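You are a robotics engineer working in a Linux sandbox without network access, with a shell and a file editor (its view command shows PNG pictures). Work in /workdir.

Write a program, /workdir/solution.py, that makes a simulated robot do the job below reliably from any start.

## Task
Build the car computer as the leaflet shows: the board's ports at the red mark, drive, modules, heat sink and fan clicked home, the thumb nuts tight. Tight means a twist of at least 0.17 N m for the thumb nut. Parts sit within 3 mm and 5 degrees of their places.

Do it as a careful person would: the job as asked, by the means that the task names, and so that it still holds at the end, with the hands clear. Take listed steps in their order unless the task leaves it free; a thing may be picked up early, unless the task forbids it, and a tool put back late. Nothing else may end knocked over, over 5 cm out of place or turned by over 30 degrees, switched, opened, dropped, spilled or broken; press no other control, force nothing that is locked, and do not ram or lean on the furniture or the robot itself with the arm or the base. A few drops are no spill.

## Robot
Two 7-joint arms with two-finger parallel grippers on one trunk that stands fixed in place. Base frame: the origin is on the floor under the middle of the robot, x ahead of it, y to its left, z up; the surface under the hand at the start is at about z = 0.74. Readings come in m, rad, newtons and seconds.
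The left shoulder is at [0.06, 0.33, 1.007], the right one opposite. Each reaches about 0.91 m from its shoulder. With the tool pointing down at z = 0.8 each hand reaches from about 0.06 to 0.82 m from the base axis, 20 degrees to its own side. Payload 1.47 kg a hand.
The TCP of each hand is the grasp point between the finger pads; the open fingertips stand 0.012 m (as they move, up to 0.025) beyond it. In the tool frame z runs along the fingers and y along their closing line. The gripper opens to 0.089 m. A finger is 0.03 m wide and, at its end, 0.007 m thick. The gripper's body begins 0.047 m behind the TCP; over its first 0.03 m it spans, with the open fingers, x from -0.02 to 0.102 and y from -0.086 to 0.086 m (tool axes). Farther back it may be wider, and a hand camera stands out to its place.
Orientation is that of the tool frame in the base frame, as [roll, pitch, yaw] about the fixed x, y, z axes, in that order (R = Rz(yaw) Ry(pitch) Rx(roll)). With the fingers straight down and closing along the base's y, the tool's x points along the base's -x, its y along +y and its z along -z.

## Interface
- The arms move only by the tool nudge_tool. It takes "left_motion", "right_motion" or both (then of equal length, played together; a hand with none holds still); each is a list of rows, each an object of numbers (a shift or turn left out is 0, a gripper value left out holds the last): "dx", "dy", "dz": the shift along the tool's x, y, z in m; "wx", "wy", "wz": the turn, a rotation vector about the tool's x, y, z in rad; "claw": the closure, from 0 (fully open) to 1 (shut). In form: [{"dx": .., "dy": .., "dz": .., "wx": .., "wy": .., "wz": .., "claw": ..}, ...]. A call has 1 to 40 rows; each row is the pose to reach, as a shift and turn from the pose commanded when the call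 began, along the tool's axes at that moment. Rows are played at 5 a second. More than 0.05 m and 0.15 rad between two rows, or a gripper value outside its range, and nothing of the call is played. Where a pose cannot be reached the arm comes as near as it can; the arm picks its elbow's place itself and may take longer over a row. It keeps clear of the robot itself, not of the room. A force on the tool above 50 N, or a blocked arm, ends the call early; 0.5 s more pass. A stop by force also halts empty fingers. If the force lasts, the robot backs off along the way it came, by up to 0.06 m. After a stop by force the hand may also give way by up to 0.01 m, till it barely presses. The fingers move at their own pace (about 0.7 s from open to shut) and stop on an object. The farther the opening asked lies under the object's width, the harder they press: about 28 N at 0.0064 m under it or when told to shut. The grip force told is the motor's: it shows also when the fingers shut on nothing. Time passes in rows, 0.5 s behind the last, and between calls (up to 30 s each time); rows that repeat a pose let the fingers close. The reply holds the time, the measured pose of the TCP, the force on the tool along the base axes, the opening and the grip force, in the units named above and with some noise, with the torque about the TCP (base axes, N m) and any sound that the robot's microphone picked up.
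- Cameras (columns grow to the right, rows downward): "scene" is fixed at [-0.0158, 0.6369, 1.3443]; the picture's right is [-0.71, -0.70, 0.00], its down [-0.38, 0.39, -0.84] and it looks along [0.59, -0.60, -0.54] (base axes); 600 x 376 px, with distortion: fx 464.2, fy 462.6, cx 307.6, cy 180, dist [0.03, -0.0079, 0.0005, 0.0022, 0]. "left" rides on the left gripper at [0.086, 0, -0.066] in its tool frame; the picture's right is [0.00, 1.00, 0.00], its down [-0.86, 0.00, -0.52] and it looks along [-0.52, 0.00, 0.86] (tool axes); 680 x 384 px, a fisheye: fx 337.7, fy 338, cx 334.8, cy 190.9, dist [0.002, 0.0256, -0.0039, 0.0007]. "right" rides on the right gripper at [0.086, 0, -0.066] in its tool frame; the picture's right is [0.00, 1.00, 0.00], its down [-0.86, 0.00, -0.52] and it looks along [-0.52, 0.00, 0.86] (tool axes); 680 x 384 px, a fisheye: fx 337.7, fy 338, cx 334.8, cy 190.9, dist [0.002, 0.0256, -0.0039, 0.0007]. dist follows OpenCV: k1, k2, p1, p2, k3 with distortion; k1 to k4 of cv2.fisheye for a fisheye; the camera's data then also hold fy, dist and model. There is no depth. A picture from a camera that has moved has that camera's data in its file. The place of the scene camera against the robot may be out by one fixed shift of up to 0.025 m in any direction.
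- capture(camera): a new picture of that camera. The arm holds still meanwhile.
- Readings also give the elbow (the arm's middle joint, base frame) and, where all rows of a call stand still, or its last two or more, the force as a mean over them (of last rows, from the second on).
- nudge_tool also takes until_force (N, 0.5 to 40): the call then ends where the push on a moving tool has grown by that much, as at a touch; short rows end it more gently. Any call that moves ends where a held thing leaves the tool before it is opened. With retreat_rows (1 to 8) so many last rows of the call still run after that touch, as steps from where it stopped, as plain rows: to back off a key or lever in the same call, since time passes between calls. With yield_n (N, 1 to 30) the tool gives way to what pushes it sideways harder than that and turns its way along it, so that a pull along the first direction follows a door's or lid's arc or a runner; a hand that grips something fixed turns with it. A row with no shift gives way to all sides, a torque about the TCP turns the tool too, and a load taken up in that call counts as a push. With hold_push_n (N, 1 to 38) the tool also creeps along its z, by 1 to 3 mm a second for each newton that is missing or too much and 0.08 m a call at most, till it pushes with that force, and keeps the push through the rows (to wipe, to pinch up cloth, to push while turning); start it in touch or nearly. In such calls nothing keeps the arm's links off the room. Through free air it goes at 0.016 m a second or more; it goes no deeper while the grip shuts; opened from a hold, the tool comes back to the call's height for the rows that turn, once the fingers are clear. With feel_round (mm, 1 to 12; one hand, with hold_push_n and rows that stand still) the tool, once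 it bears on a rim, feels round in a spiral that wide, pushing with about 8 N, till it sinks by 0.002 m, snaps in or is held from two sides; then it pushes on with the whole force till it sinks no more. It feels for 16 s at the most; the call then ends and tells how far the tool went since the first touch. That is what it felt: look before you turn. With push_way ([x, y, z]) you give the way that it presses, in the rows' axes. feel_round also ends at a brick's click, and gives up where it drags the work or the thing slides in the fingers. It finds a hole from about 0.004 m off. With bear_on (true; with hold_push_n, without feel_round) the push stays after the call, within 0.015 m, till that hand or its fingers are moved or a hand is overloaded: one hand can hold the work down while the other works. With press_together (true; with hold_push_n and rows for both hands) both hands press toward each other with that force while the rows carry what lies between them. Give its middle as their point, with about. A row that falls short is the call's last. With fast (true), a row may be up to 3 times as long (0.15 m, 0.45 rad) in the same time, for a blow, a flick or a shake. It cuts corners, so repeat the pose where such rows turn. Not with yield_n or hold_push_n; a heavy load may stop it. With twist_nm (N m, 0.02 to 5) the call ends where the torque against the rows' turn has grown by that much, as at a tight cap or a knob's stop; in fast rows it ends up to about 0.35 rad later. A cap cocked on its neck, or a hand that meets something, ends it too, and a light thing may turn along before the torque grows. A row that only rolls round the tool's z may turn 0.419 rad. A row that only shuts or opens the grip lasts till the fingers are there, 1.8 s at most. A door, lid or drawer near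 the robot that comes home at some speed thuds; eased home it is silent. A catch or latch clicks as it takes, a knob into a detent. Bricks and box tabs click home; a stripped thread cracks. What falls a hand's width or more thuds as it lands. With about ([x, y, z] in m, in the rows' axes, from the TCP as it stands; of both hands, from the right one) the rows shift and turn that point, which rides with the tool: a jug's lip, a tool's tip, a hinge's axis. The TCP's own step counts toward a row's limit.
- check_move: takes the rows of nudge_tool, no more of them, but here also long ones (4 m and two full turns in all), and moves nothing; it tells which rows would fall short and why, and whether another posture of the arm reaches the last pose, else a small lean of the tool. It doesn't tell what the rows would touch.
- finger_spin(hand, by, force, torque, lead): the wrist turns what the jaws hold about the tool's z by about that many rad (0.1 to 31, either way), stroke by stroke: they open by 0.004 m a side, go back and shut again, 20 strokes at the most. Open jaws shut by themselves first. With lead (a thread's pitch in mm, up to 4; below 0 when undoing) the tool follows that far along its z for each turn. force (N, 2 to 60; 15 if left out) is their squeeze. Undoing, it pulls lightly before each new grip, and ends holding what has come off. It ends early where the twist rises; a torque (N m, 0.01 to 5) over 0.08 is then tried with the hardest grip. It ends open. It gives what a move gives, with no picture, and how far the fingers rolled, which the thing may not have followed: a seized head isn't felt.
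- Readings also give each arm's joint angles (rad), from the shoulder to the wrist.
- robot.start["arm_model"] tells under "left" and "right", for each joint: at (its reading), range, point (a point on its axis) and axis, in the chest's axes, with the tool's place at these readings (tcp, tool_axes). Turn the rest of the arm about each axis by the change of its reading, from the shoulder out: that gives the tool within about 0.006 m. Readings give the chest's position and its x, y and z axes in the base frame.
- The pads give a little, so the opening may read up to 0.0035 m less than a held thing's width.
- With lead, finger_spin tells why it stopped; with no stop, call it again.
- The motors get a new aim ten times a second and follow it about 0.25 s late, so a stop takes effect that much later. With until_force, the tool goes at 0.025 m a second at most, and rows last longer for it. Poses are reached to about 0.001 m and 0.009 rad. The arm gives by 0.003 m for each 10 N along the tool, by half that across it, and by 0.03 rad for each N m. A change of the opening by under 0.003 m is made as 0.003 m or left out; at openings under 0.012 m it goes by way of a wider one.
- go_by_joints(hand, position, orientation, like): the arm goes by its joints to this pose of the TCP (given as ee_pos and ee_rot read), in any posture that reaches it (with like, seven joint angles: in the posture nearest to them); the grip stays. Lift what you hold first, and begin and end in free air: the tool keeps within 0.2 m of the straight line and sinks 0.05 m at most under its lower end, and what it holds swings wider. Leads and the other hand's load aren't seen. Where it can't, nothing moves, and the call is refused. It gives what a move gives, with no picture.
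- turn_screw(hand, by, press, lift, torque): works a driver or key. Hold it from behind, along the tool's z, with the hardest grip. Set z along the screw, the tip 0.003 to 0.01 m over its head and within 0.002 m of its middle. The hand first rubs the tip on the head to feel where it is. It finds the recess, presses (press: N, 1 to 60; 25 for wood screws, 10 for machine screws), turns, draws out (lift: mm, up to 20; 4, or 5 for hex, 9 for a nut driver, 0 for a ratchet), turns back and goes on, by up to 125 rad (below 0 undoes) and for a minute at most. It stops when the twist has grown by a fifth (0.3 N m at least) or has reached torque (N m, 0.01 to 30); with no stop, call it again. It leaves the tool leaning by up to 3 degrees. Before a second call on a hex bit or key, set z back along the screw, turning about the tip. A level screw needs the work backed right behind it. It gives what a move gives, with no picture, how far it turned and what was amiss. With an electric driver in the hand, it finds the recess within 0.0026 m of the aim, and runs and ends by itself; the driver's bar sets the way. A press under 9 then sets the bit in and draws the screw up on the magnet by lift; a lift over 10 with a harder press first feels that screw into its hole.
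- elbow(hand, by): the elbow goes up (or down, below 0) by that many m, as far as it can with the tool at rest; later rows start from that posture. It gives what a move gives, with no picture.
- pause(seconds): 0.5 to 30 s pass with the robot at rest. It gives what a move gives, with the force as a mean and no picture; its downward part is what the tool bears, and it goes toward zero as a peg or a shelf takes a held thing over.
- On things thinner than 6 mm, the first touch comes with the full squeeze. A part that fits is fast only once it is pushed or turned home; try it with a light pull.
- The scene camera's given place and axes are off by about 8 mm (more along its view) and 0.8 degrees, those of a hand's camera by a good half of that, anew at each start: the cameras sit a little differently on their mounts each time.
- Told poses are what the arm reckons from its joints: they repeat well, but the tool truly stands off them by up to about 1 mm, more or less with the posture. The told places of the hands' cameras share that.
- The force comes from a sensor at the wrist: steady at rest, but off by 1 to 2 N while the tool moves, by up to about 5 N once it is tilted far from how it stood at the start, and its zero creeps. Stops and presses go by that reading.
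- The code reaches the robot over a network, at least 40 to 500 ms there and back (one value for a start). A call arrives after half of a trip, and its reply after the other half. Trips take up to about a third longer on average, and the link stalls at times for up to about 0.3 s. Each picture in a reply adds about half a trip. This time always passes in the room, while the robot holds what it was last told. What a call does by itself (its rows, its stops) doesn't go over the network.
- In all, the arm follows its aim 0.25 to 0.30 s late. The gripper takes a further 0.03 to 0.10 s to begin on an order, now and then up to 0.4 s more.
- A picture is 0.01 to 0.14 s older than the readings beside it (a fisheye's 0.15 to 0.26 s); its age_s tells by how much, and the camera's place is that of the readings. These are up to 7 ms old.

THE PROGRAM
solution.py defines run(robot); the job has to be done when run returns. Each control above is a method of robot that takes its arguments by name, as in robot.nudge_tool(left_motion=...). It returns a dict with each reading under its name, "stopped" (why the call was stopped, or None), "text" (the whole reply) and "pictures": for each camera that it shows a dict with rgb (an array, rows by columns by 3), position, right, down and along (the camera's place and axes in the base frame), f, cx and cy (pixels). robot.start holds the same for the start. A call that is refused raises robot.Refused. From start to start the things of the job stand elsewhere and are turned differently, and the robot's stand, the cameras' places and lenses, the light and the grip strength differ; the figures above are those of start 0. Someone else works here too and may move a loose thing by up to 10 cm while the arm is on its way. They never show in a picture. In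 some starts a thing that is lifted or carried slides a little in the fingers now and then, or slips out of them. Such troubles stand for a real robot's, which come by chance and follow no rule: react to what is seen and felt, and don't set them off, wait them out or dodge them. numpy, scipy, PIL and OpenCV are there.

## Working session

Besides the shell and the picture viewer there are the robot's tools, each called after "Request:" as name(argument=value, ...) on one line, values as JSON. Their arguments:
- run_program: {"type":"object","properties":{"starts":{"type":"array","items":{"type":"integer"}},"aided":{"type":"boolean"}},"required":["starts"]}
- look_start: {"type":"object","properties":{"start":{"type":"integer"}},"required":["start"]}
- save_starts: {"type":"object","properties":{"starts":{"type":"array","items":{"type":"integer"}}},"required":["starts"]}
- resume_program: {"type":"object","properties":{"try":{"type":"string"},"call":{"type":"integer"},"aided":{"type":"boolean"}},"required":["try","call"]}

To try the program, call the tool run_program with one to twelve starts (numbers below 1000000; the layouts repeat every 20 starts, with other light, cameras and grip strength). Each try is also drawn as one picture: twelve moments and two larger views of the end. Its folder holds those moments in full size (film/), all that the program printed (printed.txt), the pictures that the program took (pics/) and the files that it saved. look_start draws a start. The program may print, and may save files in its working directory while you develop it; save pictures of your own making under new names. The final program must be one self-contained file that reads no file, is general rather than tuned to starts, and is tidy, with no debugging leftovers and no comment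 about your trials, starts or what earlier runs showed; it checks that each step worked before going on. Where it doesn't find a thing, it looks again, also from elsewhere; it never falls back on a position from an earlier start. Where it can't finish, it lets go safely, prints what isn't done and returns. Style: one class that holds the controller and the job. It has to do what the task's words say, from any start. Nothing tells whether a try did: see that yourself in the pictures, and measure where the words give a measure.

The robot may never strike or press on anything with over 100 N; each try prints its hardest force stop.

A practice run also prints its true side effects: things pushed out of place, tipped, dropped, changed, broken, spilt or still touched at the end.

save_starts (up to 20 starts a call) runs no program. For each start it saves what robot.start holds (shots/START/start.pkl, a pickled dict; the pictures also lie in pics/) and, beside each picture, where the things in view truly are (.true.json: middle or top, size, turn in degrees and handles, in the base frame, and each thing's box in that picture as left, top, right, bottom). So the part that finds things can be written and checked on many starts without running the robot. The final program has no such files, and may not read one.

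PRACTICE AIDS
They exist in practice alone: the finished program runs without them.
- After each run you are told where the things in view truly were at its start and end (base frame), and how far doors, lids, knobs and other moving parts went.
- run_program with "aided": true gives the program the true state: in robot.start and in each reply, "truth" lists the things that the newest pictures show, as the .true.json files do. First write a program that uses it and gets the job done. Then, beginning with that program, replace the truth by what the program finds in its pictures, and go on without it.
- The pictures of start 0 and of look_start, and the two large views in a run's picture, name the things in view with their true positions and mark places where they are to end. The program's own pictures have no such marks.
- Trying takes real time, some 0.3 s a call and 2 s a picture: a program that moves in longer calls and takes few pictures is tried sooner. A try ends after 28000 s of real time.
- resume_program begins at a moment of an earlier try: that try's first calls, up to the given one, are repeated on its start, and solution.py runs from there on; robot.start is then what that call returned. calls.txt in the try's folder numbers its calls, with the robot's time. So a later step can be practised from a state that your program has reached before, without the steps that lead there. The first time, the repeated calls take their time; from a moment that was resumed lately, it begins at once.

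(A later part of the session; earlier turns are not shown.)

```bash
cd /workdir && cat src/f3_plan.py src/f4_job.py src/g_run.py dev/log.py
```

```text
    # ------------------------------------------------------------ planning

    def stance(self, hand, thing, grip, places, bound=np.inf):
        """Of the places of a thing, the one where the hand can best take or leave it; None if none is under the bound."""
        arm, obstacles, best = self.arms[hand], self.obstacles(thing), None
        for cost, place in sorted(((strain(arm, place @ grip.hold), place) for place in places), key=lambda pair: pair[0]):
            tool = place @ grip.hold
            hover = tool @ shift(z=-HOVER)
            high = shift(z=OVER_POSTS - place[2, 3]) @ tool if place[2, 3] > TABLE + 0.009 and tilt(place) < 0.1 and place is not grip.start else hover
            if cost >= bound:
                break
            if (min(spare_reach(arm, tool), spare_reach(arm, high)) < 0.003
                    or np.linalg.norm((tool - PARKING[HANDS[hand == "left"]])[:2, 3]) < 0.21):
                continue
            way = [tool, tool @ shift(z=-HOVER / 2), hover, shift(z=0.025) @ hover, shift(z=0.05) @ hover]
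            for tightness, (extra, margin) in enumerate(ROOM):
                opening, lift, least = min(grip.width + extra, FULL_OPENING), shift(z=margin), margin - 0.0003
                hulls = [(hull_shape(opening), lift @ step) for step in way]
                if (cost + tightness < bound and gap([(hull_shape(grip.width), lift @ tool)], obstacles, margin) > least
                        and gap(hulls, obstacles + [(thing.shape, place)], margin) > least):
                    postures = [posture(arm, step) for step in (tool, high)]
                    if all(joints is not None and abs(joints[6]) < 2.75 and self.is_clear(hand, joints, 0, [])
                           for joints in postures):
                        bound = cost + tightness
                        best = SimpleNamespace(cost=bound, place=place, opening=opening)
                    break
        return best

    def plan(self, thing, goals, slants):
        """The easiest way for one hand to take a thing and to leave it at one of the goals, or None."""
        options = [(grip.cost + strain(self.arms[hand], grip.start @ grip.hold), hand, grip)
                   for grip in grips(thing.kind, thing.at, goals, slants) for hand in HANDS]
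        best, bound = None, np.inf
        for least, hand, grip in sorted(options, key=lambda option: option[0]):
            take = least < bound and self.stance(hand, thing, grip, [grip.start], bound - grip.cost)
            leave = take and self.stance(hand, thing, grip, grip.ends, bound - grip.cost - take.cost)
            if leave:
                bound = grip.cost + take.cost + leave.cost
                best = SimpleNamespace(hand=hand, thing=thing, grip=grip, take=take, leave=leave, cost=bound)
        return best

    def plan_relay(self, thing, hand):
        """A way to stand a thing up where that hand can take it, or else to lay it down where it can be stood up."""
        upright = self.free_places(thing, np.eye(4), hand)
        plan = self.plan(thing, upright, STEEP)
        if plan or tilt(thing.at) < 1 or not upright:
            return plan
        for rest in RESTS.get(thing.kind, [spin(y=np.pi / 2)]):
            lying = self.free_places(thing, rest, hand)
            for grip in sorted(grips(thing.kind, lying[0], upright, (0.8, 1.05)), key=lambda grip: grip.cost)[:8]:
                second = self.stance(hand, thing, grip, [place @ invert(lying[0]) @ grip.start for place in lying])
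                if second and self.stance(hand, thing, grip, grip.ends):
                    plan = self.plan(thing, alike(thing.kind, second.place), STEEP)
                if plan:
                    return plan
        return None

    def free_places(self, thing, rest, hand):
        """Poses on the table or a mat, near a thing and well in a hand's reach, where it can rest in the given way."""
        obstacles, near, corner = self.obstacles(thing), self.middle_of(thing), self.room.at[:3, 3]
        room = make_shape(rod("black", 0, 0, np.hypot(*thing.shape.half[:2]) / MM + 12, 1, 45), spacing=6)
        foot = room.points[room.points[:, 2] < 1.5 * MM] - 2 * MM * UP
        spots = np.array(list(itertools.product(corner[0] + np.arange(0.05, 0.33, 0.025),
                                                self.chassis.at[1, 3] + np.arange(-0.35, 0.36, 0.025), (TABLE, TABLE + 0.008))))
        rest, found = shift(z=-lowest(thing.shape, rest)) @ rest, []
        for spot in spots[np.argsort(np.linalg.norm(spots - near, axis=1))]:
            if (len(found) < 8 and spare_reach(self.arms[hand], shift(*spot) @ fingers_down()) > 0.05
                    and np.linalg.norm(spot[:2] - PARKING[HANDS[hand == "left"]][:2, 3]) > 0.24
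                    and all(np.linalg.norm(spot - other) > 0.04 for other in found)
                    and distance_from(obstacles, foot + spot).max() < 0 and gap([(room, shift(*spot))], obstacles, MM) > 0):
                found.append(spot)
        return [shift(*spot) @ spin(z=yaw) @ rest for spot in found for yaw in np.arange(16) * np.pi / 8]

    def best_reach(self, point):
        """The spare reach over a point of the arm that has more of it, and that arm."""
        tool = shift(*point[:2], OVER_POSTS + 0.035) @ fingers_down()
        return max((spare_reach(self.arms[hand], tool), hand) for hand in HANDS)

    def chassis_goals(self):
        """Poses near the chassis' own in which the arms reach all over it, the best first; none if they do so now."""
        def spare(place):
            posts = carry(place, np.c_[POSTS, np.zeros(4)] * MM)
            middle = shift(*place[:2, 3], OVER_POSTS + 0.035) @ fingers_down()
            return min([self.best_reach(post)[0] for post in posts] + [spare_reach(self.arms["left"], middle) - 0.03])

        now, obstacles = self.chassis.at, self.obstacles(self.room, self.chassis, *self.mounted())
        if spare(now) > 0.012:
            return []
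        ways = [np.array([x, y, 0]) for x in np.arange(0, -0.12, -0.01) for y in np.arange(-0.06, 0.061, 0.01)]
        ways.sort(key=lambda way: 0.25 * np.linalg.norm(way) - min(spare(shift(*way) @ now), 0.025))
        goals = (shift(*way) @ now for way in ways if spare(shift(*way) @ now) > spare(now) + 0.005
                 and gap([(self.chassis.shape, shift(*way * part) @ shift(z=-0.005) @ now) for part in (0.5, 1)], obstacles, 0.005) >= 0.005)
        return list(itertools.islice(goals, 6))

    # ------------------------------------------------------------ handling

    def take(self, plan, views):
        """Close the fingers on a thing that the views show, after a last look from right over it."""
        hand, thing, grip = plan.hand, plan.thing, plan.grip
        self.travel(hand, shift(z=0.02) @ grip.start @ grip.hold @ shift(z=-HOVER))
        self.jaws(hand, plan.take.opening)
        self.approach(hand, grip.start @ grip.hold @ shift(z=-HOVER))
        view, blockers, spread = self.shoot(hand), self.obstacles(thing, self.room), [0.001] * 3 + [0.01] * 3
        last = fit(thing.shape, grip.start, [view], spread, (4, 3, 2), blockers)
        if last.match < 0.3 and last.count > 15:
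            raise RuntimeError(f"the {thing.kind} has been moved")
        place = fit(thing.shape, grip.start, views + [view], spread, (3, 2, 2), blockers).pose
        self.settle(hand, place @ grip.hold @ shift(z=-HOVER))
        self.approach(hand, place @ grip.hold)
        self.jaws(hand, 0)
        if abs(self.opening(hand) - grip.width + 0.0005) > min(0.003, grip.width / 2):
            self.jaws(hand, plan.take.opening)
            raise RuntimeError(f"the fingers have missed the {thing.kind}")
        # The pads bring the faces square to them and midway between them.
        at = invert(self.tool(hand)) @ place
        middle, across = carry(at, grip.middle), at[:3, :3] @ grip.hold[:3, 1]
        thing.at = shift(*middle * [1, 0, 1]) @ swing(across, np.array([0, 1.0, 0])) @ shift(*-middle) @ at
        thing.holder, thing.grip = hand, grip

    def lift(self, hand):
        stopped = self.move(hand, shift(z=0.03) @ self.tool(hand), 0.01, until_force=15)
        if stopped:
            raise RuntimeError(stopped)

    def let_go(self, hand, opening, holder=None):
        """Open the fingers and draw them back."""
        thing = self.held(hand)
        self.put(thing, self.place_of(thing), holder)
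        self.jaws(hand, opening)
        self.move(hand, self.tool(hand) @ shift(z=-HOVER), 0.015)

    def put_down(self, hand, leave):
        """Stand the load on the table or a mat."""
        load = self.held(hand)
        self.travel(hand, shift(z=0.03) @ leave.place @ invert(load.at))
        self.measure_load(self.shoot(hand), load)
        self.approach(hand, shift(z=0.006) @ leave.place @ invert(load.at))
        self.move(hand, shift(z=-0.006) @ leave.place @ invert(load.at), 0.002, until_force=3)
        self.let_go(hand, leave.opening)
        load.at = leave.place

    def slide(self, thing, goals):
        """Slide the chassis, held by itself or by its cover, to the first of the goals for that thing that a hand can reach."""
        plan = next(filter(None, (self.plan(thing, [goal], (0.05, 0.05)) for goal in goals)), None)
        if plan:
            way = (plan.leave.place - thing.at)[:3, 3] * [1, 1, 0]
            self.take(plan, [])
            self.move(plan.hand, shift(*way) @ self.tool(plan.hand), 0.005)
            self.let_go(plan.hand, plan.leave.opening)
            self.drawn += way
        return plan

    def height_over(self, thing, base, seat):
        return (invert(self.place_of(base) @ seat) @ self.place_of(thing))[2, 3]

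    def feed(self, hand, base, seat, enough):
        """Lower the load under a light push, circling where it catches; tell whether it has come that low."""
        load, circles = self.held(hand), 0
        while True:
            before = self.height_over(load, base, seat)
            self.move(hand, shift(z=-before - 0.002) @ self.tool(hand), 0.003, until_force=3.5, yield_n=2)
            height = self.height_over(load, base, seat)
            circles = 1 if height < before - 0.008 else circles + 1
            if height < enough or circles > 3:
                return height < enough
            self.push(hand, 2.5, 0.0007 * circles)
            if self.height_over(load, base, seat) < enough:
                return True

    def press_home(self, hand):
        """Press till the part clicks, and ease off."""
        self.clicked = False
        for force in (26, 34):
            if not self.clicked:
                self.push(hand, force)
        self.push(hand, 1)
        return self.clicked

    def tighten(self, hand):
        """Spin the nut down till it is tight."""
        load = self.held(hand)
        self.push(hand, 3)
        self.put(load, self.place_of(load), None)
        for _ in range(5):
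            stopped = self.call("finger_spin", hand=hand, by=31, lead=1.0, torque=NUT_TORQUE)
            if stopped:
                return "torque" in stopped
        return False

    def set_in(self, plan, base, seat, rim):
        """Bring the load over its seat and make it go home."""
        hand, load = plan.hand, plan.thing

        def over(height, aside=(0, 0)):
            return self.place_of(base) @ seat @ shift(*aside, height) @ invert(load.at)

        self.travel(hand, over(OVER_POSTS - (self.place_of(base) @ seat)[2, 3]))
        self.aim(hand, base)
        for aside in np.array([(0, 0), (0, 0), (2, 0), (-2, 0), (0, 2), (0, -2)]) * MM:
            self.approach(hand, over(rim + 0.006))
            self.aim(hand, base)
            self.settle(hand, over(rim + 0.0025, aside))
            if load.kind in CLICKING:
                if (self.feed(hand, base, seat, max(rim - 0.002, 0.0022)) or rim < 0.004) and self.press_home(hand):
                    return
            elif self.feed(hand, base, seat, rim - 0.002 if load.kind == "nut" else 0.002):
                return
            self.move(hand, shift(z=rim + 0.006 - self.height_over(load, base, seat)) @ self.tool(hand), 0.005, yield_n=2)
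        raise RuntimeError(f"the {load.kind} does not go in")

    # ------------------------------------------------------------ the job

    def candidates(self, kind):
        """The loose parts of a kind; the table is searched if none is known."""
        for thing in [*self.mats, self.chassis][::1 if kind in ("spacer", "cover", "nut") else -1]:
            if not self.loose([kind]):
                self.look_round(self.middle_of(thing))
        if not self.loose([kind]):
            raise RuntimeError(f"no {kind} is to be seen")
        return self.loose([kind])

    def mount(self, kind, base, seat, rim, failures):
        """Take a part and build it in, after standing it up or handing it over if need be."""
        if self.slide(self.chassis, self.chassis_goals()):
            self.look_round(self.middle_of(self.chassis))
        goals, slants = alike(kind, self.place_of(base) @ seat), (0.5, 0.05 if kind == "nut" else 0.45)
        things = self.candidates(kind)
        things = things[failures % len(things):] + things[:failures % len(things)]
        thing = next((thing for thing in things if len(things) == 1 or self.plan(thing, goals, slants)), things[0])
        for _ in range(4):
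            thing, views = self.inspect(thing)
            plan = self.plan(thing, goals, slants) or kind == "memory" and self.plan(thing, goals, STEEP)
            if plan:
                break
            relay = self.plan_relay(thing, self.best_reach(goals[0][:3, 3])[1])
            if not relay:
                raise RuntimeError(f"there is no way to take the {kind}")
            self.take(relay, views)
            self.lift(relay.hand)
            self.put_down(relay.hand, relay.leave)
        else:
            raise RuntimeError(f"there is no way to bring the {kind} to its place")
        hand, seat = plan.hand, invert(self.place_of(base)) @ plan.leave.place
        self.take(plan, views)
        self.lift(hand)
        self.set_in(plan, base, seat, rim)
        if kind == "nut":
            tight = self.tighten(hand)
            self.move(hand, shift(z=HOVER) @ self.tool(hand), 0.015)
            if not tight:
                raise RuntimeError("the nut does not get tight")
        else:
            self.let_go(hand, plan.leave.opening)
        thing.holder, thing.at = base, seat
        self.confirm(hand, thing)

    def confirm(self, hand, thing):
        """See that a part has stayed in its seat."""
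        blockers = [(other.shape, self.place_of(other)) for other in self.mounted() if other is not thing and other.kind != "cover"]
        result = fit(thing.shape, self.place_of(thing), [self.shoot(hand)], [0.001, 0.001, 0.003, 0.02, 0.02, 0.02], blockers=blockers)
        return result

    def put_back(self):
        """Slide the finished computer back to where its chassis stood."""
        if np.linalg.norm(self.drawn) > 0.02:
            cover = next(thing for thing in self.things if thing.kind == "cover")
            self.put(cover, self.place_of(cover), None)
            self.slide(cover, [shift(*-part * self.drawn) @ cover.at for part in (1, 0.8, 0.6)])

    def recover(self):
        """Get the hands up and empty after a step has failed, and see how things lie there now."""
        for hand in HANDS:
            where, load = self.tool(hand)[:3, 3], self.held(hand)
            if np.linalg.norm(where - PARKING[hand][:3, 3]) < 0.03:
                continue
            if load is self.chassis:
                self.let_go(hand, load.grip.width + 0.008)
            elif load and self.opening(hand) < load.grip.width / 2:
                self.things.remove(load)
            self.move(hand, raised(self.arms[hand], self.tool(hand), TABLE + 0.16), 0.015, until_force=15)
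            if self.held(hand):
                leave = self.stance(hand, load, load.grip, self.free_places(load, np.eye(4), hand))
                if not leave:
                    raise RuntimeError(f"there is no room to put the {load.kind} down")
                self.put_down(hand, leave)
            self.look_round(where)

    def persist(self, action):
        """Try something till it works, a few times at the most; the action is told how often it has failed."""
        for failures in range(7):
            try:
                if failures:
                    self.recover()
                return action(failures)
            except RuntimeError as trouble:
                print("Trouble:", trouble)
        raise RuntimeError("a step keeps failing")

    def build(self):
        done = 0
        try:
            self.get_to_know()
            for kind, onto, seat, rim in STEPS:
                base = next(thing for thing in self.things if thing.kind == onto)
                self.persist(functools.partial(self.mount, kind, base, shift(*np.array(seat) * MM), rim * MM))
                done += 1
            self.put_back()
            print("The computer is built.")
        except RuntimeError as trouble:
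            print(f"Giving up, as {trouble}. Not done:", ", ".join(step[0] for step in STEPS[done:]))
        for hand in HANDS:
            self.park(hand)


def run(robot):
    Builder(robot).build()

import pickle,traceback,time,copy
np.set_printoptions(precision=1,suppress=True,linewidth=200)
def tw(a): t=twist(a); return np.r_[t[:3]*1e3,np.degrees(t[3:])]
LOG=open('dev.txt','w'); FITS=[]
_fit,_detect=fit,detect
def fit(*a,**k):
    r=_fit(*a,**k); FITS.append(r); return r
class Dev(Builder):
    views=[]; tag='survey'; ncall=0; marks=[]
    def say(s,*a): print('[%4.0f]'%s.state['clock'],*a,file=LOG,flush=True)
    def call(s,control,**k):
        s.ncall+=1; r=super().call(control,**k); t=s.state['text']
        extra=' | '.join(l for l in t.split('\n') if not l.startswith(('left_','right_','clock','chest')) and 'joints allow' not in l and 'as much as was asked' not in l)
        if extra: s.say('    !',s.ncall,control,extra[:300])
        return r
    def shoot(s,h):
        v=super().shoot(h); s.ncall+=1; v.index=len(s.views)
        s.views.append(dict(hand=h,tool=v.tool,opening=v.opening,tag=s.tag,mount=v.eye.mount,wood=list(v.eye.wood),call=s.ncall,things=[(t.kind,s.place_of(t),t.holder if t.holder in HANDS else t.holder and t.holder.kind) for t in s.things])); return v
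    def save(s): pickle.dump(dict(views=s.views,marks=s.marks,eyes=s.eyes,offsets=s.offsets),open('log.pkl','wb'))
    def calibrate(s,h,v):
        r=super().calibrate(h,v); s.say('calib',h,'%.2f'%FITS[-1].match,r[0][:3,3]*1e3,tw(invert(MOUNT)@s.eyes[h].mount)); return r
    def find_missing(s,areas,hints=()):
        global detect
        seen={}
        def detect(kind,*a):
            R=_detect(kind,*a); seen.setdefault(kind,[]).extend(R); return R
        old=list(s.things); super().find_missing(areas,hints); detect=_detect
        for k,R in seen.items():
            new=[t for t in s.things if t.kind==k and t not in old]
            s.say('  find',k,' '.join('%.2f(%.2f)%s t%.0f'%(r.score,r.match,(carry(r.pose,SHAPES[k].middle)*1e3).round().astype(int),np.degrees(tilt(r.pose))) for r in R if any(r.pose is t.at for t in new)),'| rest',[round(float(r.score),2) for r in sorted(R,key=lambda r:-r.score) if not any(r.pose is t.at for t in new)][:3])
    def take_stock(s,views,middle,reach,hints=()):
        old=list(s.things); super().take_stock(views,middle,reach,hints)
        gone=[t.kind for t in old if t not in s.things]
        if gone: s.say('  GONE',gone)
    def inspect(s,t): s.tag='inspect '+t.kind; s.say('inspect',t.kind,'v',len(s.views)); return super().inspect(t)
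    def look_round(s,p): s.tag='survey'; s.say('look_round',p*1e3,'v',len(s.views)); super().look_round(p); s.say('  chassis',s.chassis.at[:3,3]*1e3,np.degrees(heading(s.chassis.at)).round(1))
    def take(s,p,views):
        s.tag='take '+p.thing.kind; n=len(FITS)
        s.say('take',p.thing.kind,p.hand,'c%.1f w%.0f d%.0f slant %.0f/%.0f open %.0f/%.0f v%d'%(p.cost,p.grip.width*1e3,p.grip.depth*1e3,np.degrees(slant(p.grip.start@p.grip.hold)),np.degrees(slant(p.leave.place@p.grip.hold)),p.take.opening*1e3,p.leave.opening*1e3,len(s.views)))
        try: super().take(p,views)
        finally:
            if len(FITS)>n: s.say('  last %.2f/%d'%(FITS[n].match,FITS[n].count),tw(invert(p.grip.start)@FITS[n].pose),'w %.1f'%(s.opening(p.hand)*1e3),'held',tw(p.thing.at@p.grip.hold) if p.thing.holder in HANDS else '')
    def measure_load(s,v,load):
        n=len(FITS); a=load.at; super().measure_load(v,load)
        s.say('  load',' '.join('%.2f/%d %s'%(r.match,r.count,tw(invert(v.tool)@r.pose@invert(a)@pose(a[:3,3]))-np.r_[a[:3,3]*1e3,0,0,0]) for r in FITS[n:]))
    def aim(s,h,base):
        s.tag='aim '+s.held(h).kind; b=s.place_of(base)
        try: super().aim(h,base)
        finally: s.say('  base v%d %.2f/%d'%(len(s.views)-1,FITS[-1].match,FITS[-1].count),tw(invert(b)@FITS[-1].pose))
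    def set_in(s,plan,base,seat,rim):
        s.cur=(plan.thing,base,seat); super().set_in(plan,base,seat,rim); s.where('in',plan.hand)
    def where(s,tag,h):
        t,b,seat=s.cur; e=tw(invert(s.place_of(b)@seat)@s.place_of(t)); s.marks.append((tag,t.kind,len(s.views)-1,s.tool(h),e))
        s.say('   ',tag,e,'F',np.array(s.state[h+'_force']),'M',np.array(s.state[h+'_moment'])*100)
    def feed(s,h,*a):
        s.where('start',h); s.feeding=True
        try: return super().feed(h,*a)
        finally: s.feeding=False
    feeding=False
    def move(s,h,goal,step=0.03,**k):
        r=super().move(h,goal,step,**k)
        if s.feeding: s.where('down',h)
        return r
    def push(s,h,f,r=0.0): super().push(h,f,r); s.where('push %.1f r%.1f'%(f,r*1e3),h)
    def confirm(s,h,t):
        s.tag='confirm '+t.kind; p=s.place_of(t); n=len(FITS)
        try: return super().confirm(h,t)
        finally: s.say('  confirm v%d %.2f/%d'%(len(s.views)-1,FITS[n].match,FITS[n].count),tw(invert(p)@FITS[n].pose)); s.save()
    def put_down(s,h,leave): s.tag='put'; s.say('put',leave.place[:3,3]*1e3); super().put_down(h,leave)
    def mount(s,kind,base,seat,rim,f):
        s.say('=====',kind,'try',f,'call',s.ncall)
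        try: super().mount(kind,base,seat,rim,f)
        except RuntimeError as e: s.say('TROUBLE',e); raise
        except Exception as e: s.say('CRASH',traceback.format_exc()); raise RuntimeError('crash')
    def recover(s):
        try: super().recover()
        except RuntimeError as e: s.say('TROUBLE in recover',e); raise
        except Exception as e: s.say('CRASH',traceback.format_exc()); raise RuntimeError('crash')
def run(robot):
    s=Dev(robot)
    try: s.build()
    finally: s.say('END'); s.save()
```

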